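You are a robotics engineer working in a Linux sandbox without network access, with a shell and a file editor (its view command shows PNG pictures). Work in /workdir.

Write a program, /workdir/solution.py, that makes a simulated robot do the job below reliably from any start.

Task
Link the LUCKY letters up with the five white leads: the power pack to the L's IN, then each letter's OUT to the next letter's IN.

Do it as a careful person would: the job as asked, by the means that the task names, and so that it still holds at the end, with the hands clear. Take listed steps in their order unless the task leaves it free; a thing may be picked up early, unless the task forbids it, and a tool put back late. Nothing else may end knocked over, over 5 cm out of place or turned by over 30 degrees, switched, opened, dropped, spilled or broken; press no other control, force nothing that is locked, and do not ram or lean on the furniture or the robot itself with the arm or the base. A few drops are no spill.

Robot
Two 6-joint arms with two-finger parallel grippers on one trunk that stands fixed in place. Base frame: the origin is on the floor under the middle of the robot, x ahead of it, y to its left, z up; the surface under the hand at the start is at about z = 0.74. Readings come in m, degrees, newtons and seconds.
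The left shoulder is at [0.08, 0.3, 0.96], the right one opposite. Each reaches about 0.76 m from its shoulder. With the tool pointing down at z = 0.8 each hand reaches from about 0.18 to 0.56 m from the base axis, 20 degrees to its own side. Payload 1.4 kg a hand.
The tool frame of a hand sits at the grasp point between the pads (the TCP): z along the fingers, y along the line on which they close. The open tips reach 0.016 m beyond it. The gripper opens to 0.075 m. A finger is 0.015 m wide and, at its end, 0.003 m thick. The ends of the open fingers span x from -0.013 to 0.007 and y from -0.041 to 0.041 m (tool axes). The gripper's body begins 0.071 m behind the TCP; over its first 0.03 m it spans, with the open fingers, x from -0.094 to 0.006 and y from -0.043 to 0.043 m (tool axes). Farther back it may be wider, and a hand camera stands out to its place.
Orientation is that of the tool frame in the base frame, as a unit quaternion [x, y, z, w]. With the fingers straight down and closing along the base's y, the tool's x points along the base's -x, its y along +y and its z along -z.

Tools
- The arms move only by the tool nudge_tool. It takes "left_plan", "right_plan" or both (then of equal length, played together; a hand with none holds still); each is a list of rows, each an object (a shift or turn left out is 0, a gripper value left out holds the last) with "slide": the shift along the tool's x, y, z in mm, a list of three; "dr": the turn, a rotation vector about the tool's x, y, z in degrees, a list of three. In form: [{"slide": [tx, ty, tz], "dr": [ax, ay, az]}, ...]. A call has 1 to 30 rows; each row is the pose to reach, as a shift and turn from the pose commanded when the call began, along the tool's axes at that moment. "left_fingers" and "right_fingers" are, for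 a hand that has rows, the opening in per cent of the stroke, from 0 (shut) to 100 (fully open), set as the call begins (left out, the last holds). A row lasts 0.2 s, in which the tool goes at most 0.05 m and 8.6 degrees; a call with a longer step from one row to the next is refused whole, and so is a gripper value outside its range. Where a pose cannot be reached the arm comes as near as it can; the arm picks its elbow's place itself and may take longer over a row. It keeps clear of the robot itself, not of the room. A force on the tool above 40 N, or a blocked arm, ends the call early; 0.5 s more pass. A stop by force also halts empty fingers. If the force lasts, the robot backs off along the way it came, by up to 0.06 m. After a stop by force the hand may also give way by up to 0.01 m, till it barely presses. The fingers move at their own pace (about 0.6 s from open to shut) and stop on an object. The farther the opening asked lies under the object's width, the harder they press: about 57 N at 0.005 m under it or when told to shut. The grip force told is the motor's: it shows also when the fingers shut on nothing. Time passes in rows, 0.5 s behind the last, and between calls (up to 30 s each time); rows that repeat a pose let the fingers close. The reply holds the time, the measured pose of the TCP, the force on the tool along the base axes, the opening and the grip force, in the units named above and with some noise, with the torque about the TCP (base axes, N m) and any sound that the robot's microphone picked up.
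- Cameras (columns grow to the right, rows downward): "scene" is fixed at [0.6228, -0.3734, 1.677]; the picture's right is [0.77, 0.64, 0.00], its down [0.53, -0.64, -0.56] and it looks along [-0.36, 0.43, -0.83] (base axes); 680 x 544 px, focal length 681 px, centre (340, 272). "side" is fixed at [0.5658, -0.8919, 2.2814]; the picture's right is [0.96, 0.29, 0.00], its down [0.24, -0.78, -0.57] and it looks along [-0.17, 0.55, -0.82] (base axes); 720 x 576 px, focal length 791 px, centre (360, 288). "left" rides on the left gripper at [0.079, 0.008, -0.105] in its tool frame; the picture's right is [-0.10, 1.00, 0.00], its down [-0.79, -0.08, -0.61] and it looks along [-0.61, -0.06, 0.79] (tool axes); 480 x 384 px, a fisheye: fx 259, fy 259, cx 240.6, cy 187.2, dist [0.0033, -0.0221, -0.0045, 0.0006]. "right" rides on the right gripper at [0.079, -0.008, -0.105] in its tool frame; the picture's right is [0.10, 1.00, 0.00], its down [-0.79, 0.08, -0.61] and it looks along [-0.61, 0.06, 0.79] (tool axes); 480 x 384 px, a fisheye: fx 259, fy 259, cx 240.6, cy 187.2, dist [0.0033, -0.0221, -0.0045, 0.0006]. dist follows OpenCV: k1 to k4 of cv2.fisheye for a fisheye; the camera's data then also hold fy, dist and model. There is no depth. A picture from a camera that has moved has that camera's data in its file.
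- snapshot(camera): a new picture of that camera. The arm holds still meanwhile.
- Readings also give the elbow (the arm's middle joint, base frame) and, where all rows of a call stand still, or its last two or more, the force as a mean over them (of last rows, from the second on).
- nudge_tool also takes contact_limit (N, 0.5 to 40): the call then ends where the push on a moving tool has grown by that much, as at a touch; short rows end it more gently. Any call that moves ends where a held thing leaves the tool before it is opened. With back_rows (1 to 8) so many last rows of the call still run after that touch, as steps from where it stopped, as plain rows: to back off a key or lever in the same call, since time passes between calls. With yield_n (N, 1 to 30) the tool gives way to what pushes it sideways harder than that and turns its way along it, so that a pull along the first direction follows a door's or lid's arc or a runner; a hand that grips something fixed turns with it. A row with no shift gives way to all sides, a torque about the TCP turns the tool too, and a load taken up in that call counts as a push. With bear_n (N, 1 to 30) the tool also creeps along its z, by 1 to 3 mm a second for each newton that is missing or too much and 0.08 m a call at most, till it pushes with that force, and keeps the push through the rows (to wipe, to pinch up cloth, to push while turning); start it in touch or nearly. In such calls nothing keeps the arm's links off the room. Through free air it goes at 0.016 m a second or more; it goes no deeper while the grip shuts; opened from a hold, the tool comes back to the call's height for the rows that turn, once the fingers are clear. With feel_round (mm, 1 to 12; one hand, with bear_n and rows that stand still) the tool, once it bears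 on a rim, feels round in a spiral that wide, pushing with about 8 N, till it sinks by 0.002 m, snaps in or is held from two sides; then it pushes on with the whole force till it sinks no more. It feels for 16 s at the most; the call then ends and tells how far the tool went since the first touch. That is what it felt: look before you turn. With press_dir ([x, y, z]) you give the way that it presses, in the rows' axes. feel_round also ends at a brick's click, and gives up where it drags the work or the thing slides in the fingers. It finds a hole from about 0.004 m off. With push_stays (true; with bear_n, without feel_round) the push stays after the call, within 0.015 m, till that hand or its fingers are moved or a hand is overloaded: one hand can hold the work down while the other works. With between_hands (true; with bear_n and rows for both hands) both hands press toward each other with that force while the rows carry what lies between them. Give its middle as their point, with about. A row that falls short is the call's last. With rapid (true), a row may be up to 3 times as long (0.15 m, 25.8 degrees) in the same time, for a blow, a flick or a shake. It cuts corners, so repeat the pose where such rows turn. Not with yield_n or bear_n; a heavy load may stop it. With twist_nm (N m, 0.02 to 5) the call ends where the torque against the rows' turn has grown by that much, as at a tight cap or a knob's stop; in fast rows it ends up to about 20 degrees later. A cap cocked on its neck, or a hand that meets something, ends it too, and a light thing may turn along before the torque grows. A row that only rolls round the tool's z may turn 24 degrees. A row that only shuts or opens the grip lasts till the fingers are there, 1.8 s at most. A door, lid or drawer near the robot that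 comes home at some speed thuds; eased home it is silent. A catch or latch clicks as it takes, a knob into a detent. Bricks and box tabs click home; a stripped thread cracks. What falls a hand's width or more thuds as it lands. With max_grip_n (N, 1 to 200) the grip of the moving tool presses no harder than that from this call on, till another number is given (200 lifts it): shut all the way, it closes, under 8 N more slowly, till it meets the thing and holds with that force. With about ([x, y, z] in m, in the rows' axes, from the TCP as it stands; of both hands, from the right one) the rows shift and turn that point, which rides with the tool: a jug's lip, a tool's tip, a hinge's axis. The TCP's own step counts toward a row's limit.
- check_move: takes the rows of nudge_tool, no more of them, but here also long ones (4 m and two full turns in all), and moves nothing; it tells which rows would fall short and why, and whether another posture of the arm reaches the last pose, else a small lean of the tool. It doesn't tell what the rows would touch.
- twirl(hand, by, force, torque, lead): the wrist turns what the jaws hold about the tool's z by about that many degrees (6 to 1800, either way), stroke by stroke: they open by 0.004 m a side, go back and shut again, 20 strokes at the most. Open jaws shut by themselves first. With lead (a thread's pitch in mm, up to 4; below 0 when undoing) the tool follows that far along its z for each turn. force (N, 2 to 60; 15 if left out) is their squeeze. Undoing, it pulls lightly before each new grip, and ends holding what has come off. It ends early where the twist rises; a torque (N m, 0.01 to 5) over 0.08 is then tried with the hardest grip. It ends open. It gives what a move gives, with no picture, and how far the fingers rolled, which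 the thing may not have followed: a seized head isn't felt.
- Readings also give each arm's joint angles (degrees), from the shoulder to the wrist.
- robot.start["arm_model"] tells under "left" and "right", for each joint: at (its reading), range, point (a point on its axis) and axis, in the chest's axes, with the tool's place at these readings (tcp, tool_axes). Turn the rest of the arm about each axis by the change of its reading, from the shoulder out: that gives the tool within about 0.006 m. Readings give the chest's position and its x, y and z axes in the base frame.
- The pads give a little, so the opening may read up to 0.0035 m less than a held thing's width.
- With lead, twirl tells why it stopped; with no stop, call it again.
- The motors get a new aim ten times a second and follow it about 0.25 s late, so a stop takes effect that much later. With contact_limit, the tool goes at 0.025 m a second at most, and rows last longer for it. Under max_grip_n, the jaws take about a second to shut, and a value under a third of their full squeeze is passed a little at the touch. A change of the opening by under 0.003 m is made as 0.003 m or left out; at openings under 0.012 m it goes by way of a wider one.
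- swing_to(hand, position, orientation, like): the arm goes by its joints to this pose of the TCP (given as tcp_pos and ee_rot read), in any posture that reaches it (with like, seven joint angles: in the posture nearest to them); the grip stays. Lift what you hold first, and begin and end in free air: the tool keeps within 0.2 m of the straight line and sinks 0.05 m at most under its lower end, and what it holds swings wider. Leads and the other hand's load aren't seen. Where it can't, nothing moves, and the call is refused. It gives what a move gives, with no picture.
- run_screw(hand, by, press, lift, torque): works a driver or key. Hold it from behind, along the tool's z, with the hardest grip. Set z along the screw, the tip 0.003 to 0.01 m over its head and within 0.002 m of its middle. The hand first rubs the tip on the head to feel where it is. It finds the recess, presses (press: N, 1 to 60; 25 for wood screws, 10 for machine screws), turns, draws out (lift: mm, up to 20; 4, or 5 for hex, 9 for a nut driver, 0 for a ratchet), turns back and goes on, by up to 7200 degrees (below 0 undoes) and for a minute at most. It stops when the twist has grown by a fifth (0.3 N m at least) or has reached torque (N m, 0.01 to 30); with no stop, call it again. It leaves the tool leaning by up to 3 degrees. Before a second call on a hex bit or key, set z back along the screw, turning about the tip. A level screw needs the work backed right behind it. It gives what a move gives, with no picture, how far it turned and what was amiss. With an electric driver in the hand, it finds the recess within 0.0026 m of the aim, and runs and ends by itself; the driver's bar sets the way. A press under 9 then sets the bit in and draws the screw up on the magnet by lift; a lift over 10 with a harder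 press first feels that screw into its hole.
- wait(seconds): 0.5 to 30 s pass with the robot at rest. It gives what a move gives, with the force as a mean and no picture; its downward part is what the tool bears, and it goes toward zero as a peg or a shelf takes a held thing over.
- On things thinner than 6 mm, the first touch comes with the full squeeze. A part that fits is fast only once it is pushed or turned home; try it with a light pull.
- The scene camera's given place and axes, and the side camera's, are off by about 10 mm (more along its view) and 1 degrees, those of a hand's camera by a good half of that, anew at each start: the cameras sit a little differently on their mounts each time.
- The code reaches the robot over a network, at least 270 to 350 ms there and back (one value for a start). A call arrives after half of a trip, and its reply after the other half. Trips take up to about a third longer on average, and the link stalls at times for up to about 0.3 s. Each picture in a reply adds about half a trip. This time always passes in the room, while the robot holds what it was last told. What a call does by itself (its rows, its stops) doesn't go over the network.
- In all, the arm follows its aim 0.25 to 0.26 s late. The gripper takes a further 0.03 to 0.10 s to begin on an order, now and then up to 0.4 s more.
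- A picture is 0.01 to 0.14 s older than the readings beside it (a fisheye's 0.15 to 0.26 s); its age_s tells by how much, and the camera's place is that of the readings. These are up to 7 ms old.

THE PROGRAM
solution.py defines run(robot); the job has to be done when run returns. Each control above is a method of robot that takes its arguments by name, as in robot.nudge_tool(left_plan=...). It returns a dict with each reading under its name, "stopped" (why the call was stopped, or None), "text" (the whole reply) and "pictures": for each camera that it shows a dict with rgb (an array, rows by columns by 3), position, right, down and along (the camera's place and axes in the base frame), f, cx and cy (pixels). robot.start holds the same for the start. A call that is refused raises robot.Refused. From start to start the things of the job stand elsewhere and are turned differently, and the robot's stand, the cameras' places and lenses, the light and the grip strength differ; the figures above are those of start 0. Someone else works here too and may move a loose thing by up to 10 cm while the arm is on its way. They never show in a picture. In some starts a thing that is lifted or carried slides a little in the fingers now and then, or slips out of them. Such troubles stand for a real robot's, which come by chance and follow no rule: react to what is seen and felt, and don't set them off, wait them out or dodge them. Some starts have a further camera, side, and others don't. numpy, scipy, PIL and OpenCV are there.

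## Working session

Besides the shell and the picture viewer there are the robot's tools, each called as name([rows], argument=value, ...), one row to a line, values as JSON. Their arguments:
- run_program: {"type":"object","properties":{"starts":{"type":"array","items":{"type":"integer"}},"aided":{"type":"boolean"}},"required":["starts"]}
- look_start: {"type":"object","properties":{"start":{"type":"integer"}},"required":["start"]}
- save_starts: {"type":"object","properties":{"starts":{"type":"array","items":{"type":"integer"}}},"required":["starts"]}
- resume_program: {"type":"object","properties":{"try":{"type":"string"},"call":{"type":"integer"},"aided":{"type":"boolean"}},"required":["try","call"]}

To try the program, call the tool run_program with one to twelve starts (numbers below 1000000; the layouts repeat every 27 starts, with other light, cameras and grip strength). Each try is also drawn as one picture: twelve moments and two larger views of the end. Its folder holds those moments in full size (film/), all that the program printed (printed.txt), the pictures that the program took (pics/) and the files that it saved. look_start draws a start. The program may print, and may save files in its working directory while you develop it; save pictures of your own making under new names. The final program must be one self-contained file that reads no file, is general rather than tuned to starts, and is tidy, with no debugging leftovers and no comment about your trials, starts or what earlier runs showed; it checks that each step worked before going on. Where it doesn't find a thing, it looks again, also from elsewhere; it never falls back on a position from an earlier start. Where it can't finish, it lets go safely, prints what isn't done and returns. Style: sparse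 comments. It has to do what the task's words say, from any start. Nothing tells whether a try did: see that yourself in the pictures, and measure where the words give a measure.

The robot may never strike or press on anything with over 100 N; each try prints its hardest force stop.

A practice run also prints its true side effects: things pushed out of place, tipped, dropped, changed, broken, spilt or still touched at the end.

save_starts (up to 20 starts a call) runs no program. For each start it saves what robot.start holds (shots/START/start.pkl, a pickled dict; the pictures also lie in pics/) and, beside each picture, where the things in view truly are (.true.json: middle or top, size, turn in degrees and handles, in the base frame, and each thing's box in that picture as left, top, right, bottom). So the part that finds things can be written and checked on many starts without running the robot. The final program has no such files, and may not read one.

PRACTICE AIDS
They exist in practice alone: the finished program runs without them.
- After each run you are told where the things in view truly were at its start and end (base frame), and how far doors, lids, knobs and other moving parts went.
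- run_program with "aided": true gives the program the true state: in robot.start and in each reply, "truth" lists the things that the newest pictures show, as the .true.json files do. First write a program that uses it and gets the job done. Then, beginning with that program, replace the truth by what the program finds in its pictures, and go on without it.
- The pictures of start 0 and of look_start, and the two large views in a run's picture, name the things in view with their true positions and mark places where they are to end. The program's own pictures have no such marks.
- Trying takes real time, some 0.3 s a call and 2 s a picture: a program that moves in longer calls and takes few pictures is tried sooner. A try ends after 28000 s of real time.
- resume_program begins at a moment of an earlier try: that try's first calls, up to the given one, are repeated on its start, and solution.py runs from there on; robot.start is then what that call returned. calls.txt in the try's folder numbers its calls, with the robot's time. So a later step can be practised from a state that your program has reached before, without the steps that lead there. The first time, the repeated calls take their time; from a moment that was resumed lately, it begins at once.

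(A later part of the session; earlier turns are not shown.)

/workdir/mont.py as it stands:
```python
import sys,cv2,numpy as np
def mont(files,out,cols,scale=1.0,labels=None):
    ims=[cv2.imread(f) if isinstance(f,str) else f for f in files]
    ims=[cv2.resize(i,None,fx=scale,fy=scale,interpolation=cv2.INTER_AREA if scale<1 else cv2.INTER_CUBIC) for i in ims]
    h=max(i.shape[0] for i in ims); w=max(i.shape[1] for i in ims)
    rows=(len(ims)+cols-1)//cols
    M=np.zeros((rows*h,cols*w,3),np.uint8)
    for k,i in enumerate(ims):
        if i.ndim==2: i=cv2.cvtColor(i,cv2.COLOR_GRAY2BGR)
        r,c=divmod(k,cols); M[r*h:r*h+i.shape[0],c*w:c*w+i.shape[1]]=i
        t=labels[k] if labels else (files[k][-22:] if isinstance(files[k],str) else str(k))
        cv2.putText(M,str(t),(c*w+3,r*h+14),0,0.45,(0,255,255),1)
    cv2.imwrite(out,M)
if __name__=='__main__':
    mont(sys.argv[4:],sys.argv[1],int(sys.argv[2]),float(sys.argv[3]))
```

View /workdir/v/a.png

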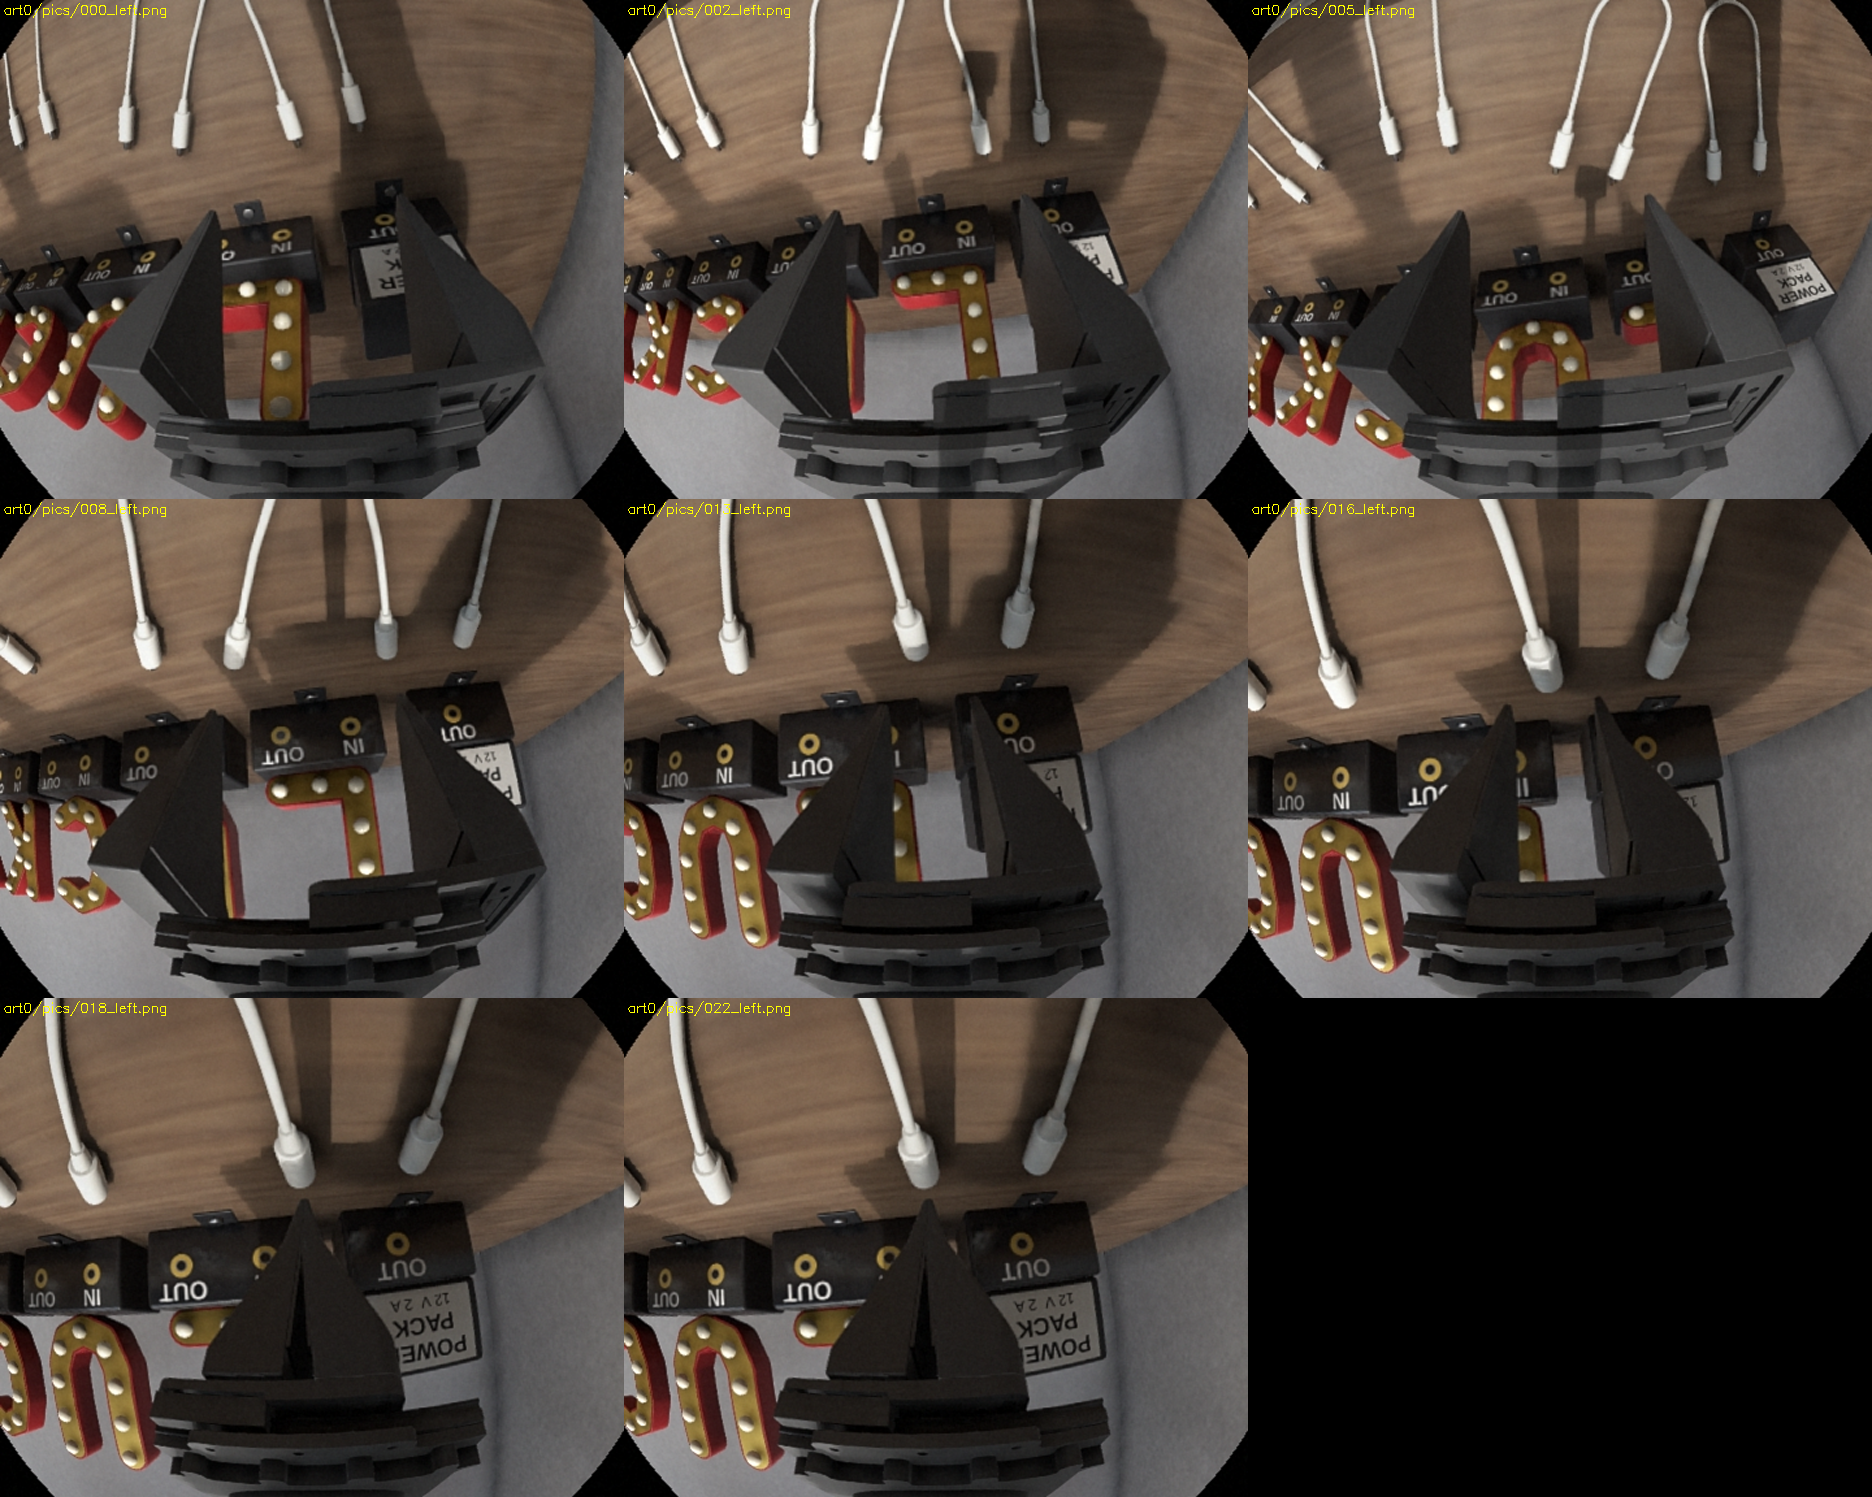

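```bash
cd /workdir; cat > solution.py <<'E'
import numpy as np, os, sys, time
from scipy.spatial.transform import Rotation as Rot
np.set_printoptions(suppress=True,linewidth=200)
def tool(yaw,tilt):
    return Rot.from_euler('z',yaw,degrees=True).as_matrix()@Rot.from_euler('y',-tilt,degrees=True).as_matrix()@np.diag([-1.,1,-1])
def run(robot):
    st={'r':robot.start,'p':np.array([0.4,0.3,0.89]),'R':tool(0,0)}
    h='left'
    def pose():
        r=st['r']; return np.array(r[h+'_tcp_pos']),Rot.from_quat(r[h+'_ee_rot']).as_matrix()
    def rep(tag):
        r=st['r'];p1,R1=pose()
        print(tag,'cmd',np.round(st['p']*1000,1),'err',np.round((p1-st['p'])*1000,1),np.round(Rot.from_matrix(R1@st['R'].T).as_rotvec(degrees=True),1),r['stopped'],r['time'], r[h+'_ft_force'],r[h+'_joint angles'])
    def go(p,R=None,step=0.03,hold=0,**kw):
        R=st['R'] if R is None else R
        p0,R0=st['p'],st['R']; d=R0.T@(np.array(p)-p0); w=Rot.from_matrix(R0.T@R).as_rotvec(degrees=True)
        n=int(max(1,np.ceil(np.linalg.norm(d)/step),np.ceil(np.linalg.norm(w)/6)))
        rows=[{'slide':list(d*1000*min(k,n)/n),'dr':list(w*min(k,n)/n)} for k in range(1,n+1+hold)]
        st['r']=robot.nudge_tool(**{h+'_plan':rows},**kw); st['p']=np.array(p);st['R']=R
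        rep('go%d'%hold)
    def wait(s):
        st['r']=robot.wait(seconds=s); rep('  wait')
    rep('start');wait(1);wait(3)
    go([0.36,0.2,0.82],tool(0,40)); wait(.5);wait(.5);wait(1);wait(3)
    go(st['p']);go(st['p']);go(st['p'],hold=5)
    go([0.42,0.2,0.80],hold=5); wait(.5);wait(2)
    for ax in range(3):
        for sgn in(1,-1):
            for k in range(6):
                go(st['p']+np.eye(3)[ax]*0.001*sgn)
            wait(2)
    go([0.36,0.1,0.82],hold=10); wait(2)
    go([0.42,0.2,0.80],step=0.005); wait(2)
E
```

```text
(no output)
```

run_program(starts=[0])

```text
start 0: the program ran to its end; ended at 97 s after 59 calls; force stops 0; side effects: none; picture: runs/004_start0/film.png
truly, at the start (base frame, m): link lead middle [0.304, 0.309, 0.743]; barrel plug middle [0.384, 0.342, 0.746], turned -83.0 degrees; barrel plug middle [0.389, 0.294, 0.746], turned -83.0 degrees; link lead middle [0.292, 0.221, 0.743]; barrel plug middle [0.377, 0.212, 0.746], turned -112.0 degrees; barrel plug middle [0.36, 0.168, 0.746], turned -112.0 degrees; link lead middle [0.24, 0.073, 0.743]; barrel plug middle [0.325, 0.088, 0.746], turned -96.0 degrees; barrel plug middle [0.32, 0.04, 0.746], turned -96.0 degrees; link lead middle [0.254, -0.11, 0.743]; barrel plug middle [0.312, -0.046, 0.746], turned -58.0 degrees; barrel plug middle [0.337, -0.086, 0.746], turned -58.0 degrees; link lead middle [0.249, -0.217, 0.743]; barrel plug middle [0.32, -0.169, 0.746], turned -72.0 degrees; barrel plug middle [0.335, -0.214, 0.746], turned -72.0 degrees; peg board middle [0.375, -0.475, 0.856], turned 0.0 degrees
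truly, at the end (base frame, m): link lead middle [0.304, 0.309, 0.743]; barrel plug middle [0.384, 0.342, 0.746], turned -83.0 degrees; barrel plug middle [0.389, 0.294, 0.746], turned -83.0 degrees; link lead middle [0.292, 0.221, 0.743]; barrel plug middle [0.377, 0.212, 0.746], turned -112.0 degrees; barrel plug middle [0.36, 0.168, 0.746], turned -112.0 degrees; link lead middle [0.24, 0.073, 0.743]; barrel plug middle [0.325, 0.088, 0.746], turned -96.0 degrees; barrel plug middle [0.32, 0.04, 0.746], turned -96.0 degrees; link lead middle [0.254, -0.11, 0.743]; barrel plug middle [0.312, -0.046, 0.746], turned -58.0 degrees; barrel plug middle [0.337, -0.086, 0.746], turned -58.0 degrees; link lead middle [0.249, -0.217, 0.743]; barrel plug middle [0.32, -0.169, 0.746], turned -72.0 degrees; barrel plug middle [0.335, -0.214, 0.746], turned -72.0 degrees; peg board middle [0.375, -0.475, 0.856], turned 0.0 degrees
138.8, -15.8, 102.1, 13.9]
go0 cmd [420. 200. 801.] err [-4.   4.1 -8.8] [ 0.7  0.1 -0.5] None 64.4 [-0.2, 1.0, 0.3] [18.9, 18.8, 0.0, 138.8, -15.8, 102.1, 13.9]
go0 cmd [420. 200. 802.] err [-4.   4.1 -9.7] [ 0.7  0.1 -0.5] None 65.4 [0.4, 0.9, -0.8] [18.9, 18.7, 0.0, 138.8, -15.8, 102.1, 13.9]
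go0 cmd [420. 200. 803.] err [ -3.9   4.  -10.6] [ 0.7  0.1 -0.5] None 66.5 [1.0, 0.8, -2.4] [18.9, 18.7, 0.0, 138.8, -15.7, 102.1, 13.9]
go0 cmd [420. 200. 804.] err [ -3.9   3.9 -11.5] [ 0.7  0.1 -0.5] None 67.5 [0.5, 1.2, -2.2] [18.9, 18.7, 0.0, 138.8, -15.7, 102.1, 13.9]
go0 cmd [420. 200. 805.] err [ -5.1   4.3 -12.8] [ 0.8  0.5 -0.6] None 68.5 [0.5, 1.2, -3.6] [18.9, 18.7, 0.0, 138.8, -15.3, 102.1, 13.9]
go0 cmd [420. 200. 806.] err [ -5.4   4.2 -13.9] [ 0.8  0.6 -0.6] None 69.6 [1.5, 1.8, -3.2] [19.0, 18.7, 0.0, 138.8, -15.2, 102.2, 13.9]
  wait cmd [420. 200. 806.] err [ -5.3   4.  -13.7] [ 0.8  0.6 -0.6] None 72.4 [1.8, 0.6, -3.9] [19.0, 18.6, 0.0, 138.8, -15.2, 102.2, 13.9]
go0 cmd [420. 200. 805.] err [ -5.3   4.  -12.6] [ 0.7  0.6 -0.7] None 73.5 [1.7, -0.1, -4.6] [19.0, 18.6, 0.0, 138.8, -15.2, 102.2, 13.9]
go0 cmd [420. 200. 804.] err [ -5.3   3.6 -11.6] [ 0.7  0.6 -0.7] None 74.5 [1.0, 1.1, -2.9] [19.0, 18.6, 0.0, 138.8, -15.2, 102.2, 13.9]
go0 cmd [420. 200. 803.] err [ -5.3   3.6 -10.7] [ 0.7  0.6 -0.7] None 75.6 [1.4, 0.5, -1.8] [19.0, 18.6, 0.0, 138.8, -15.2, 102.2, 13.9]
go0 cmd [420. 200. 802.] err [-5.3  3.7 -9.8] [ 0.7  0.5 -0.7] None 76.7 [-0.1, 0.4, -1.2] [19.0, 18.7, 0.0, 138.8, -15.3, 102.1, 13.9]
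go0 cmd [420. 200. 801.] err [-5.3  3.7 -8.9] [ 0.7  0.6 -0.7] None 77.8 [0.5, 1.0, -0.2] [19.0, 18.7, 0.0, 138.8, -15.3, 102.1, 13.9]
go0 cmd [420. 200. 800.] err [-5.2  3.4 -7.9] [ 0.7  0.5 -0.7] None 78.8 [1.6, 0.6, 1.2] [19.1, 18.7, 0.0, 138.8, -15.4, 102.2, 13.9]
  wait cmd [420. 200. 800.] err [-5.3  3.3 -7.9] [ 0.7  0.5 -0.7] None 81.7 [1.7, 0.4, 1.4] [19.1, 18.7, 0.0, 138.8, -15.4, 102.2, 13.9]
go10 cmd [360. 100. 820.] err [ -9.6   7.3 -18.3] [ 1.2  1.3 -1.4] None 85.3 [0.1, 1.1, -4.0] [41.3, 15.8, 0.0, 137.4, -4.2, 114.5, 32.7]
  wait cmd [360. 100. 820.] err [ -9.3   7.1 -18. ] [ 1.2  1.3 -1.3] None 88.2 [0.7, 1.1, -4.2] [41.3, 15.8, 0.0, 137.4, -4.2, 114.5, 32.7]
go0 cmd [420. 200. 800.] err [-5.4  1.  -3.9] [ 0.6 -0.2 -0. ] None 93.8 [-2.8, -0.3, 3.2] [19.7, 17.9, 0.0, 139.0, -15.3, 103.0, 14.9]
  wait cmd [420. 200. 800.] err [-5.3  0.8 -4.2] [ 0.6 -0.2 -0.3] None 96.7 [-2.2, -0.4, 3.0] [19.7, 17.9, 0.0, 139.0, -15.4, 102.8, 14.7]
```

```bash
cd /workdir; cat $(ls -d runs/* | tail -1)/printed.txt
```

```text
start cmd [400. 300. 890.] err [-2.9  1.4 -6.9] [ 0.6  0.  -0.7] None 0.0 [-0.1, -0.3, -0.3] [0.1, 26.8, 0.0, 93.5, 59.6, 90.6, -0.6]
  wait cmd [400. 300. 890.] err [-2.9  1.3 -6.9] [ 0.6 -0.1 -0.7] None 1.7 [0.6, -0.2, -0.1] [0.2, 26.8, 0.0, 93.5, 59.6, 90.6, -0.6]
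  wait cmd [400. 300. 890.] err [-2.9  1.3 -6.9] [ 0.6  0.  -0.7] None 5.6 [0.0, -0.4, 1.0] [0.2, 26.8, 0.0, 93.5, 59.6, 90.6, -0.6]
go0 cmd [360. 200. 820.] err [-14.6   4.8 -15.1] [ 1.3  4.1 -2.1] None 7.8 [3.8, -0.7, -1.2] [23.3, 5.1, 0.0, 149.7, -8.6, 103.2, 16.8]
  wait cmd [360. 200. 820.] err [-3.7  2.3 -9.4] [ 0.8  1.  -1.1] None 9.2 [3.9, -0.6, -2.1] [23.6, 5.1, 0.0, 149.7, -11.5, 104.5, 17.5]
  wait cmd [360. 200. 820.] err [-3.8  2.3 -9.5] [ 0.8  1.  -1.1] None 10.5 [4.1, -1.0, -1.2] [23.6, 5.1, 0.0, 149.7, -11.5, 104.5, 17.5]
  wait cmd [360. 200. 820.] err [-3.9  2.3 -9.5] [ 0.8  1.  -1.1] None 12.3 [3.4, -0.4, -1.0] [23.6, 5.1, 0.0, 149.7, -11.5, 104.5, 17.5]
  wait cmd [360. 200. 820.] err [-4.1  2.2 -9.6] [ 0.8  1.  -1.1] None 16.2 [3.8, -0.8, -1.4] [23.6, 5.1, 0.0, 149.8, -11.5, 104.5, 17.5]
go0 cmd [360. 200. 820.] err [-4.2  2.2 -9.6] [ 0.8  1.  -1.1] None 17.2 [2.5, -1.6, -1.1] [23.6, 5.1, 0.0, 149.8, -11.5, 104.5, 17.5]
go0 cmd [360. 200. 820.] err [-4.2  2.2 -9.6] [ 0.8  1.  -1.1] None 18.3 [3.3, -0.5, -1.6] [23.6, 5.1, 0.0, 149.8, -11.5, 104.5, 17.5]
go5 cmd [360. 200. 820.] err [-4.5  2.1 -9.6] [ 0.8  1.  -1.1] None 20.3 [4.1, -0.1, -1.0] [23.6, 5.1, 0.0, 149.8, -11.5, 104.5, 17.5]
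go5 cmd [420. 200. 800.] err [-8.6  2.  -7.5] [ 0.8  0.4 -0.2] None 22.8 [-4.0, 1.0, 2.7] [19.6, 18.2, 0.0, 139.6, -15.7, 102.8, 14.7]
  wait cmd [420. 200. 800.] err [-8.4  2.  -7.4] [ 0.8  0.4 -0.2] None 24.1 [-3.6, 0.1, 2.6] [19.6, 18.2, 0.0, 139.6, -15.7, 102.8, 14.7]
  wait cmd [420. 200. 800.] err [-8.2  2.1 -7.4] [ 0.7  0.4 -0.3] None 26.9 [-4.1, 0.3, 2.7] [19.6, 18.2, 0.0, 139.5, -15.7, 102.8, 14.6]
go0 cmd [421. 200. 800.] err [-9.1  2.1 -7.3] [ 0.7  0.4 -0.3] None 28.0 [-4.2, 0.0, 2.3] [19.6, 18.2, 0.0, 139.5, -15.7, 102.7, 14.6]
go0 cmd [422. 200. 800.] err [-8.6  1.7 -6.3] [ 0.7  0.1 -0.3] None 29.0 [-5.2, -0.2, 1.6] [19.6, 18.2, 0.0, 139.3, -15.7, 102.7, 14.6]
go0 cmd [423. 200. 800.] err [-9.   1.7 -6.6] [ 0.6  0.  -0.4] None 30.1 [-5.6, -0.4, 2.5] [19.5, 18.3, 0.0, 139.1, -15.7, 102.7, 14.6]
go0 cmd [424. 200. 800.] err [-8.   1.5 -6.9] [ 0.6  0.  -0.4] None 31.1 [-5.0, 1.5, 2.3] [19.5, 18.7, 0.0, 138.7, -15.7, 102.6, 14.5]
go0 cmd [425. 200. 800.] err [-7.2  1.2 -5.8] [ 0.5 -0.2 -0.4] None 32.1 [-5.8, 0.0, 1.3] [19.4, 18.7, 0.0, 138.5, -15.7, 102.6, 14.4]
go0 cmd [426. 200. 800.] err [-7.8  1.1 -5.7] [ 0.5 -0.2 -0.4] None 33.2 [-5.6, 0.6, 3.0] [19.4, 18.7, 0.0, 138.4, -15.7, 102.6, 14.4]
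  wait cmd [426. 200. 800.] err [-7.6  1.  -5.6] [ 0.5 -0.3 -0.3] None 36.0 [-5.3, 1.4, 1.8] [19.4, 18.8, 0.0, 138.4, -15.7, 102.6, 14.4]
go0 cmd [425. 200. 800.] err [-6.5  1.  -5.6] [ 0.5 -0.3 -0.3] None 37.1 [-4.4, 1.1, 1.4] [19.4, 18.8, 0.0, 138.3, -15.7, 102.6, 14.4]
go0 cmd [424. 200. 800.] err [-5.4  1.  -5.8] [ 0.5 -0.2 -0.4] None 38.1 [-4.2, -0.1, 2.8] [19.3, 18.8, 0.0, 138.3, -15.7, 102.6, 14.4]
go0 cmd [423. 200. 800.] err [-4.4  1.  -5.7] [ 0.5 -0.3 -0.3] None 39.1 [-3.1, 0.0, 2.7] [19.3, 18.8, 0.0, 138.3, -15.7, 102.6, 14.4]
go0 cmd [422. 200. 800.] err [-3.4  1.  -5.6] [ 0.5 -0.3 -0.3] None 40.2 [-0.9, -0.3, 1.7] [19.3, 18.8, 0.0, 138.3, -15.7, 102.6, 14.4]
go0 cmd [421. 200. 800.] err [-2.4  1.  -5.6] [ 0.5 -0.3 -0.3] None 41.2 [-1.6, -1.1, 1.2] [19.3, 18.8, 0.0, 138.3, -15.7, 102.6, 14.4]
go0 cmd [420. 200. 800.] err [-1.5  1.  -5.7] [ 0.5 -0.3 -0.3] None 42.3 [1.9, 0.0, 1.2] [19.4, 18.8, 0.0, 138.3, -15.7, 102.6, 14.4]
  wait cmd [420. 200. 800.] err [-1.6  1.1 -5.8] [ 0.5 -0.2 -0.4] None 45.1 [0.9, -1.4, 1.5] [19.3, 18.8, 0.0, 138.4, -15.7, 102.6, 14.4]
go0 cmd [420. 201. 800.] err [-2.   0.4 -6. ] [ 0.5 -0.2 -0.4] None 46.2 [2.2, -1.1, 0.7] [19.3, 18.8, 0.0, 138.4, -15.7, 102.6, 14.4]
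go0 cmd [420. 202. 800.] err [-2.1 -0.2 -6. ] [ 0.6 -0.2 -0.3] None 47.2 [2.5, -1.7, 0.6] [19.3, 18.8, 0.0, 138.4, -15.7, 102.5, 14.4]
go0 cmd [420. 203. 800.] err [-3.5  0.8 -7.1] [ 0.7  0.1 -0.2] None 48.2 [2.1, -2.2, 0.7] [19.0, 18.8, 0.0, 138.7, -15.7, 102.4, 14.2]
go0 cmd [420. 204. 800.] err [-3.5  0.2 -7.2] [ 0.7  0.1 -0.3] None 49.3 [1.0, -2.8, 0.5] [18.9, 18.8, 0.0, 138.7, -15.7, 102.3, 14.1]
go0 cmd [420. 205. 800.] err [-3.3  0.4 -7.5] [ 0.7  0.2 -0.2] None 50.4 [1.6, -1.4, 0.5] [18.7, 18.8, 0.0, 138.8, -15.8, 102.2, 14.0]
go0 cmd [420. 206. 800.] err [-3.1  0.1 -7.5] [ 0.7  0.2 -0.2] None 51.4 [1.7, -1.7, 0.0] [18.6, 18.8, 0.0, 138.8, -15.8, 102.1, 13.8]
  wait cmd [420. 206. 800.] err [-3.2  0.5 -7.6] [ 0.7  0.2 -0.2] None 54.2 [2.5, -1.3, 0.7] [18.5, 18.7, 0.0, 138.8, -15.8, 102.1, 13.8]
go0 cmd [420. 205. 800.] err [-3.3  1.5 -7.7] [ 0.7  0.2 -0.2] None 55.3 [2.0, -1.4, -0.4] [18.5, 18.7, 0.0, 138.8, -15.8, 102.1, 13.8]
go0 cmd [420. 204. 800.] err [-3.4  2.4 -7.7] [ 0.7  0.2 -0.2] None 56.3 [1.0, -1.4, 1.3] [18.5, 18.8, 0.0, 138.8, -15.8, 102.1, 13.8]
go0 cmd [420. 203. 800.] err [-3.6  2.6 -7.7] [ 0.7  0.2 -0.3] None 57.4 [0.6, -0.2, -0.1] [18.7, 18.8, 0.0, 138.8, -15.8, 102.1, 13.8]
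go0 cmd [420. 202. 800.] err [-4.   3.2 -7.7] [ 0.6  0.2 -0.4] None 58.4 [1.0, -0.4, 0.7] [18.8, 18.8, 0.0, 138.8, -15.8, 102.1, 13.9]
go0 cmd [420. 201. 800.] err [-4.1  3.8 -7.7] [ 0.7  0.1 -0.5] None 59.4 [0.5, 0.2, 0.6] [18.8, 18.8, 0.0, 138.8, -15.8, 102.1, 13.9]
go0 cmd [420. 200. 800.] err [-4.   4.4 -7.9] [ 0.7  0.1 -0.5] None 60.5 [-0.6, 0.9, 0.1] [18.9, 18.8, 0.0, 138.8, -15.8, 102.1, 13.9]
  wait cmd [420. 200. 800.] err [-4.   4.2 -7.9] [ 0.7  0.1 -0.5] None 63.3 [-0.2, 0.6, 0.6] [18.9, 18.8, 0.0, 138.8, -15.8, 102.1, 13.9]
go0 cmd [420. 200. 801.] err [-4.   4.1 -8.8] [ 0.7  0.1 -0.5] None 64.4 [-0.2, 1.0, 0.3] [18.9, 18.8, 0.0, 138.8, -15.8, 102.1, 13.9]
go0 cmd [420. 200. 802.] err [-4.   4.1 -9.7] [ 0.7  0.1 -0.5] None 65.4 [0.4, 0.9, -0.8] [18.9, 18.7, 0.0, 138.8, -15.8, 102.1, 13.9]
go0 cmd [420. 200. 803.] err [ -3.9   4.  -10.6] [ 0.7  0.1 -0.5] None 66.5 [1.0, 0.8, -2.4] [18.9, 18.7, 0.0, 138.8, -15.7, 102.1, 13.9]
go0 cmd [420. 200. 804.] err [ -3.9   3.9 -11.5] [ 0.7  0.1 -0.5] None 67.5 [0.5, 1.2, -2.2] [18.9, 18.7, 0.0, 138.8, -15.7, 102.1, 13.9]
go0 cmd [420. 200. 805.] err [ -5.1   4.3 -12.8] [ 0.8  0.5 -0.6] None 68.5 [0.5, 1.2, -3.6] [18.9, 18.7, 0.0, 138.8, -15.3, 102.1, 13.9]
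go0 cmd [420. 200. 806.] err [ -5.4   4.2 -13.9] [ 0.8  0.6 -0.6] None 69.6 [1.5, 1.8, -3.2] [19.0, 18.7, 0.0, 138.8, -15.2, 102.2, 13.9]
  wait cmd [420. 200. 806.] err [ -5.3   4.  -13.7] [ 0.8  0.6 -0.6] None 72.4 [1.8, 0.6, -3.9] [19.0, 18.6, 0.0, 138.8, -15.2, 102.2, 13.9]
go0 cmd [420. 200. 805.] err [ -5.3   4.  -12.6] [ 0.7  0.6 -0.7] None 73.5 [1.7, -0.1, -4.6] [19.0, 18.6, 0.0, 138.8, -15.2, 102.2, 13.9]
go0 cmd [420. 200. 804.] err [ -5.3   3.6 -11.6] [ 0.7  0.6 -0.7] None 74.5 [1.0, 1.1, -2.9] [19.0, 18.6, 0.0, 138.8, -15.2, 102.2, 13.9]
go0 cmd [420. 200. 803.] err [ -5.3   3.6 -10.7] [ 0.7  0.6 -0.7] None 75.6 [1.4, 0.5, -1.8] [19.0, 18.6, 0.0, 138.8, -15.2, 102.2, 13.9]
go0 cmd [420. 200. 802.] err [-5.3  3.7 -9.8] [ 0.7  0.5 -0.7] None 76.7 [-0.1, 0.4, -1.2] [19.0, 18.7, 0.0, 138.8, -15.3, 102.1, 13.9]
go0 cmd [420. 200. 801.] err [-5.3  3.7 -8.9] [ 0.7  0.6 -0.7] None 77.8 [0.5, 1.0, -0.2] [19.0, 18.7, 0.0, 138.8, -15.3, 102.1, 13.9]
go0 cmd [420. 200. 800.] err [-5.2  3.4 -7.9] [ 0.7  0.5 -0.7] None 78.8 [1.6, 0.6, 1.2] [19.1, 18.7, 0.0, 138.8, -15.4, 102.2, 13.9]
  wait cmd [420. 200. 800.] err [-5.3  3.3 -7.9] [ 0.7  0.5 -0.7] None 81.7 [1.7, 0.4, 1.4] [19.1, 18.7, 0.0, 138.8, -15.4, 102.2, 13.9]
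go10 cmd [360. 100. 820.] err [ -9.6   7.3 -18.3] [ 1.2  1.3 -1.4] None 85.3 [0.1, 1.1, -4.0] [41.3, 15.8, 0.0, 137.4, -4.2, 114.5, 32.7]
  wait cmd [360. 100. 820.] err [ -9.3   7.1 -18. ] [ 1.2  1.3 -1.3] None 88.2 [0.7, 1.1, -4.2] [41.3, 15.8, 0.0, 137.4, -4.2, 114.5, 32.7]
go0 cmd [420. 200. 800.] err [-5.4  1.  -3.9] [ 0.6 -0.2 -0. ] None 93.8 [-2.8, -0.3, 3.2] [19.7, 17.9, 0.0, 139.0, -15.3, 103.0, 14.9]
  wait cmd [420. 200. 800.] err [-5.3  0.8 -4.2] [ 0.6 -0.2 -0.3] None 96.7 [-2.2, -0.4, 3.0] [19.7, 17.9, 0.0, 139.0, -15.4, 102.8, 14.7]
```

```bash
cd /workdir; cat > dev.py <<'E'
import numpy as np, pickle, os
from scipy.spatial.transform import Rotation as Rot
from kin import Arm, tool
np.set_printoptions(suppress=True,linewidth=200)
LOG=[]
def rv(R): return Rot.from_matrix(R).as_rotvec(degrees=True)
class H:
    def __init__(s,robot,h):
        s.robot=robot;s.h=h;s.r=robot.start
        s.p,s.R=s.pose()
    def pose(s):
        r=s.r; return np.array(r[s.h+'_tcp_pos']),Rot.from_quat(r[s.h+'_ee_rot']).as_matrix()
    def rep(s,tag):
        r=s.r;h=s.h;p1,R1=s.pose()
        LOG.append(dict(h=h,tag=tag,p=s.p.copy(),R=s.R.copy(),r={k:v for k,v in r.items() if k!='pictures'}))
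        print(tag,h[0],'at',np.round(p1*1000,1),'err',np.round((p1-s.p)*1000,1),np.round(rv(R1@s.R.T),1),r['stopped'],r['time'],'F',r[h+'_ft_force'],'gap',r[h+'_finger_gap'],r[h+'_gripper_force'],r.get('sound',''))
    def go(s,p,R=None,step=0.03,hold=1,fingers=None,tag='go',**kw):
        R=s.R if R is None else R
        d=s.R.T@(np.array(p)-s.p); w=rv(s.R.T@R)
        n=int(max(1,np.ceil(np.linalg.norm(d)/step),np.ceil(np.linalg.norm(w)/6)))
        rows=[{'slide':list(d*1000*min(k,n)/n),'dr':list(w*min(k,n)/n)} for k in range(1,n+1+hold)]
        if fingers is not None: kw[s.h+'_fingers']=fingers
        s.r=s.robot.nudge_tool(**{s.h+'_plan':rows},**kw); s.p=np.array(p,float);s.R=R
        s.rep(tag); return s.r
    def to(s,p,R,n=2,**kw):
        s.go(p,R,hold=2,**kw)
        for i in range(n):
            p1,R1=s.pose()
            s.go(s.p+(p-p1),Rot.from_matrix(R@R1.T).as_matrix()@s.R,tag=' fix')
    def by(s,d,**kw): return s.go(s.p+np.array(d),**kw)
    def snap(s,c=None):
        r=s.robot.snapshot(camera=c or s.h)
        LOG.append(dict(h=s.h,tag='snap',cam=c or s.h,r=r)); return r
    def plug(s,near=None):
        t=[t for t in s.r['truth'] if t['name']=='barrel plug']
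        p=s.pose()[0] if near is None else near
        t=min(t,key=lambda t:np.linalg.norm(t['centre']-p)); print('   plug',t['centre'],t['yaw']+90,t['tilt'],t.get('foot_top_z'),'rel',np.round((t['centre']-s.pose()[0])*1000,1)); return t
def dump(): pickle.dump(LOG,open('log.pkl','wb'))
E
cat > solution.py <<'E'
import sys; sys.path.insert(0,'/workdir')
from dev import *
def run(robot):
    L=H(robot,'left');Rr=H(robot,'right')
    R=tool(7,40)
    L.to(np.array([0.36,0.294,0.83]),R,n=0,fingers=45)
    L.to(np.array([0.378,0.293,0.785]),R)
    L.snap()
    Rr.to(np.array([0.38,0.0,0.86]),tool(40,10),n=0)
    Rr.to(np.array([0.41,0.16,0.80]),tool(85,35),n=1)
    Rr.snap()
    for k in range(8):
        L.by([0,0,-0.005]); 
        if k>2: L.snap();Rr.snap()
    L.go(L.p,fingers=0,hold=4); L.snap();Rr.snap();L.plug()
    L.by([0,0,0.02],step=0.005); L.snap();Rr.snap();L.plug()
    L.by([0,0,0.01],step=0.005); L.snap();Rr.snap();L.plug()
    dump()
E
```

```text
(no output)
```

run_program(starts=[0], aided=true)

```text
start 0: the program ran to its end; ended at 39 s after 36 calls; force stops 1, the hardest at 40 N; side effects: mq lead0 b is still touched; picture: runs/005_start0/film.png
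truly, at the start (base frame, m): link lead middle [0.304, 0.309, 0.743]; barrel plug middle [0.384, 0.342, 0.746], turned -83.0 degrees; barrel plug middle [0.389, 0.294, 0.746], turned -83.0 degrees; link lead middle [0.292, 0.221, 0.743]; barrel plug middle [0.377, 0.212, 0.746], turned -112.0 degrees; barrel plug middle [0.36, 0.168, 0.746], turned -112.0 degrees; link lead middle [0.24, 0.073, 0.743]; barrel plug middle [0.325, 0.088, 0.746], turned -96.0 degrees; barrel plug middle [0.32, 0.04, 0.746], turned -96.0 degrees; link lead middle [0.254, -0.11, 0.743]; barrel plug middle [0.312, -0.046, 0.746], turned -58.0 degrees; barrel plug middle [0.337, -0.086, 0.746], turned -58.0 degrees; link lead middle [0.249, -0.217, 0.743]; barrel plug middle [0.32, -0.169, 0.746], turned -72.0 degrees; barrel plug middle [0.335, -0.214, 0.746], turned -72.0 degrees; peg board middle [0.375, -0.475, 0.856], turned 0.0 degrees
truly, at the end (base frame, m): link lead middle [0.302, 0.306, 0.749]; barrel plug middle [0.383, 0.343, 0.746], turned -83.0 degrees; barrel plug middle [0.384, 0.286, 0.767], turned -85.0 degrees; link lead middle [0.292, 0.221, 0.743]; barrel plug middle [0.377, 0.212, 0.746], turned -112.0 degrees; barrel plug middle [0.36, 0.168, 0.746], turned -112.0 degrees; link lead middle [0.24, 0.073, 0.743]; barrel plug middle [0.325, 0.088, 0.746], turned -96.0 degrees; barrel plug middle [0.32, 0.04, 0.746], turned -96.0 degrees; link lead middle [0.254, -0.11, 0.743]; barrel plug middle [0.312, -0.046, 0.746], turned -58.0 degrees; barrel plug middle [0.337, -0.086, 0.746], turned -58.0 degrees; link lead middle [0.249, -0.217, 0.743]; barrel plug middle [0.32, -0.169, 0.746], turned -72.0 degrees; barrel plug middle [0.335, -0.214, 0.746], turned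 -72.0 degrees
go l at [358.2 294.2 827. ] err [-1.8  0.2 -3. ] [-0.   1.3 -0.4] None 2.5 F [4.3, 0.9, -1.4] gap 0.0338 0.1 
go l at [374.7 292.8 785.5] err [-3.3 -0.2  0.5] [-0.3  0.5 -0.4] None 4.3 F [-1.3, 1.8, 3.9] gap 0.0338 0.0 
 fix l at [377.5 293.8 785.8] err [-3.8  0.6  1.3] [-0.2  0.3 -0.5] None 5.5 F [-2.3, 2.1, 4.9] gap 0.0338 0.0 
 fix l at [379.1 293.  785.3] err [-2.7  0.6  1.6] [-0.1  0.1 -0.4] None 6.8 F [-3.8, 1.1, 3.0] gap 0.0338 0.1 
go r at [379.5  -0.4 864.2] err [-0.5 -0.4  4.2] [ 0.9 -0.  -0.6] None 10.8 F [-6.7, -6.0, -0.7] gap 0.075 0.1 
go r at [411.7 151.9 805.3] err [ 1.7 -8.1  5.3] [-0.7  0.1 -1.5] None 13.8 F [-7.2, -9.4, 1.0] gap 0.075 0.1 
 fix r at [413.  162.7 801.9] err [ 4.7 -5.4  7.2] [-0.4 -0.4 -1.3] None 15.1 F [-7.9, -8.8, 0.7] gap 0.075 0.0 
go l at [378.1 292.8 779.7] err [-3.7  0.4  1. ] [-0.1  0.6 -0.5] None 16.8 F [-2.9, 1.3, 3.1] gap 0.0338 0.1 
go l at [379.5 292.5 774.7] err [-2.3  0.1  1. ] [-0.   0.5 -0.5] None 18.0 F [-2.4, 1.6, 3.0] gap 0.0338 0.0 
go l at [380.2 292.5 769.8] err [-1.6  0.1  1.1] [-0.   0.5 -0.5] None 19.3 F [-1.5, 1.8, 3.9] gap 0.0338 0.1 
go l at [381.1 292.2 765. ] err [-0.7 -0.2  1.3] [-0.1  0.4 -0.5] None 20.5 F [-1.6, 1.0, 2.8] gap 0.0338 0.0 
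go l at [382.4 292.5 761.8] err [0.6 0.1 3.1] [-0.1  0.1 -0.4] None 22.8 F [-0.7, 0.6, 3.4] gap 0.0338 0.1 
go l at [382.3 292.  760.7] err [ 0.5 -0.4  7. ] [-0.1  0.1 -0.4] None 25.0 F [-4.9, 0.7, 15.4] gap 0.0335 0.0 
go l at [382.4 292.  760. ] err [ 0.6 -0.4 11.3] [-0.1 -0.2 -0.5] None 27.3 F [-11.9, 1.1, 25.1] gap 0.0335 0.1 
go l at [382.  292.3 759.3] err [ 0.2 -0.1 15.6] [-0.1 -0.6 -0.4] None 29.5 F [-15.2, 2.4, 33.5] gap 0.0334 0.1 
go l at [385.6 283.  761. ] err [ 3.8 -9.4 17.3] [-1.5 -1.5 -1.9] stopped in row 1 (left hand): the force on the tool passed its limit at 40 N (the readings are from after the stop); the commanded pose is now the measured one 31.7 F [-0.4, 0.1, 2.1] gap 0.0107 57.4 
   plug [0.392, 0.285, 0.746] 5.0 90 [0.739, 0.753] rel [  6.4   2.  -15. ]
go l at [381.4 284.  774.5] err [-0.4 -8.4 10.8] [-1.5 -0.6 -1.8] None 34.9 F [1.0, -0.9, -4.5] gap 0.0111 57.3 
   plug [0.387, 0.285, 0.759] 5.0 90 [0.752, 0.766] rel [  5.6   1.  -15.5]
go l at [378.1 283.9 782.7] err [-3.7 -8.5  9. ] [-1.4 -0.2 -1.7] None 37.6 F [0.8, -0.8, -5.9] gap 0.0111 57.4 
   plug [0.384, 0.286, 0.767] 5.0 89 [0.76, 0.774] rel [  5.9   2.1 -15.7]
```

```bash
cd /workdir; D=$(ls -d runs/* | tail -1); cat $D/printed.txt; python3 mont.py v/a.png 4 1 $(ls $D/pics/*{left,right}.png | sort | tail -n +3)
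```

```text
go l at [358.2 294.2 827. ] err [-1.8  0.2 -3. ] [-0.   1.3 -0.4] None 2.5 F [4.3, 0.9, -1.4] gap 0.0338 0.1 
go l at [374.7 292.8 785.5] err [-3.3 -0.2  0.5] [-0.3  0.5 -0.4] None 4.3 F [-1.3, 1.8, 3.9] gap 0.0338 0.0 
 fix l at [377.5 293.8 785.8] err [-3.8  0.6  1.3] [-0.2  0.3 -0.5] None 5.5 F [-2.3, 2.1, 4.9] gap 0.0338 0.0 
 fix l at [379.1 293.  785.3] err [-2.7  0.6  1.6] [-0.1  0.1 -0.4] None 6.8 F [-3.8, 1.1, 3.0] gap 0.0338 0.1 
go r at [379.5  -0.4 864.2] err [-0.5 -0.4  4.2] [ 0.9 -0.  -0.6] None 10.8 F [-6.7, -6.0, -0.7] gap 0.075 0.1 
go r at [411.7 151.9 805.3] err [ 1.7 -8.1  5.3] [-0.7  0.1 -1.5] None 13.8 F [-7.2, -9.4, 1.0] gap 0.075 0.1 
 fix r at [413.  162.7 801.9] err [ 4.7 -5.4  7.2] [-0.4 -0.4 -1.3] None 15.1 F [-7.9, -8.8, 0.7] gap 0.075 0.0 
go l at [378.1 292.8 779.7] err [-3.7  0.4  1. ] [-0.1  0.6 -0.5] None 16.8 F [-2.9, 1.3, 3.1] gap 0.0338 0.1 
go l at [379.5 292.5 774.7] err [-2.3  0.1  1. ] [-0.   0.5 -0.5] None 18.0 F [-2.4, 1.6, 3.0] gap 0.0338 0.0 
go l at [380.2 292.5 769.8] err [-1.6  0.1  1.1] [-0.   0.5 -0.5] None 19.3 F [-1.5, 1.8, 3.9] gap 0.0338 0.1 
go l at [381.1 292.2 765. ] err [-0.7 -0.2  1.3] [-0.1  0.4 -0.5] None 20.5 F [-1.6, 1.0, 2.8] gap 0.0338 0.0 
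go l at [382.4 292.5 761.8] err [0.6 0.1 3.1] [-0.1  0.1 -0.4] None 22.8 F [-0.7, 0.6, 3.4] gap 0.0338 0.1 
go l at [382.3 292.  760.7] err [ 0.5 -0.4  7. ] [-0.1  0.1 -0.4] None 25.0 F [-4.9, 0.7, 15.4] gap 0.0335 0.0 
go l at [382.4 292.  760. ] err [ 0.6 -0.4 11.3] [-0.1 -0.2 -0.5] None 27.3 F [-11.9, 1.1, 25.1] gap 0.0335 0.1 
go l at [382.  292.3 759.3] err [ 0.2 -0.1 15.6] [-0.1 -0.6 -0.4] None 29.5 F [-15.2, 2.4, 33.5] gap 0.0334 0.1 
go l at [385.6 283.  761. ] err [ 3.8 -9.4 17.3] [-1.5 -1.5 -1.9] stopped in row 1 (left hand): the force on the tool passed its limit at 40 N (the readings are from after the stop); the commanded pose is now the measured one 31.7 F [-0.4, 0.1, 2.1] gap 0.0107 57.4 
   plug [0.392, 0.285, 0.746] 5.0 90 [0.739, 0.753] rel [  6.4   2.  -15. ]
go l at [381.4 284.  774.5] err [-0.4 -8.4 10.8] [-1.5 -0.6 -1.8] None 34.9 F [1.0, -0.9, -4.5] gap 0.0111 57.3 
   plug [0.387, 0.285, 0.759] 5.0 90 [0.752, 0.766] rel [  5.6   1.  -15.5]
go l at [378.1 283.9 782.7] err [-3.7 -8.5  9. ] [-1.4 -0.2 -1.7] None 37.6 F [0.8, -0.8, -5.9] gap 0.0111 57.4 
   plug [0.384, 0.286, 0.767] 5.0 89 [0.76, 0.774] rel [  5.9   2.1 -15.7]
```

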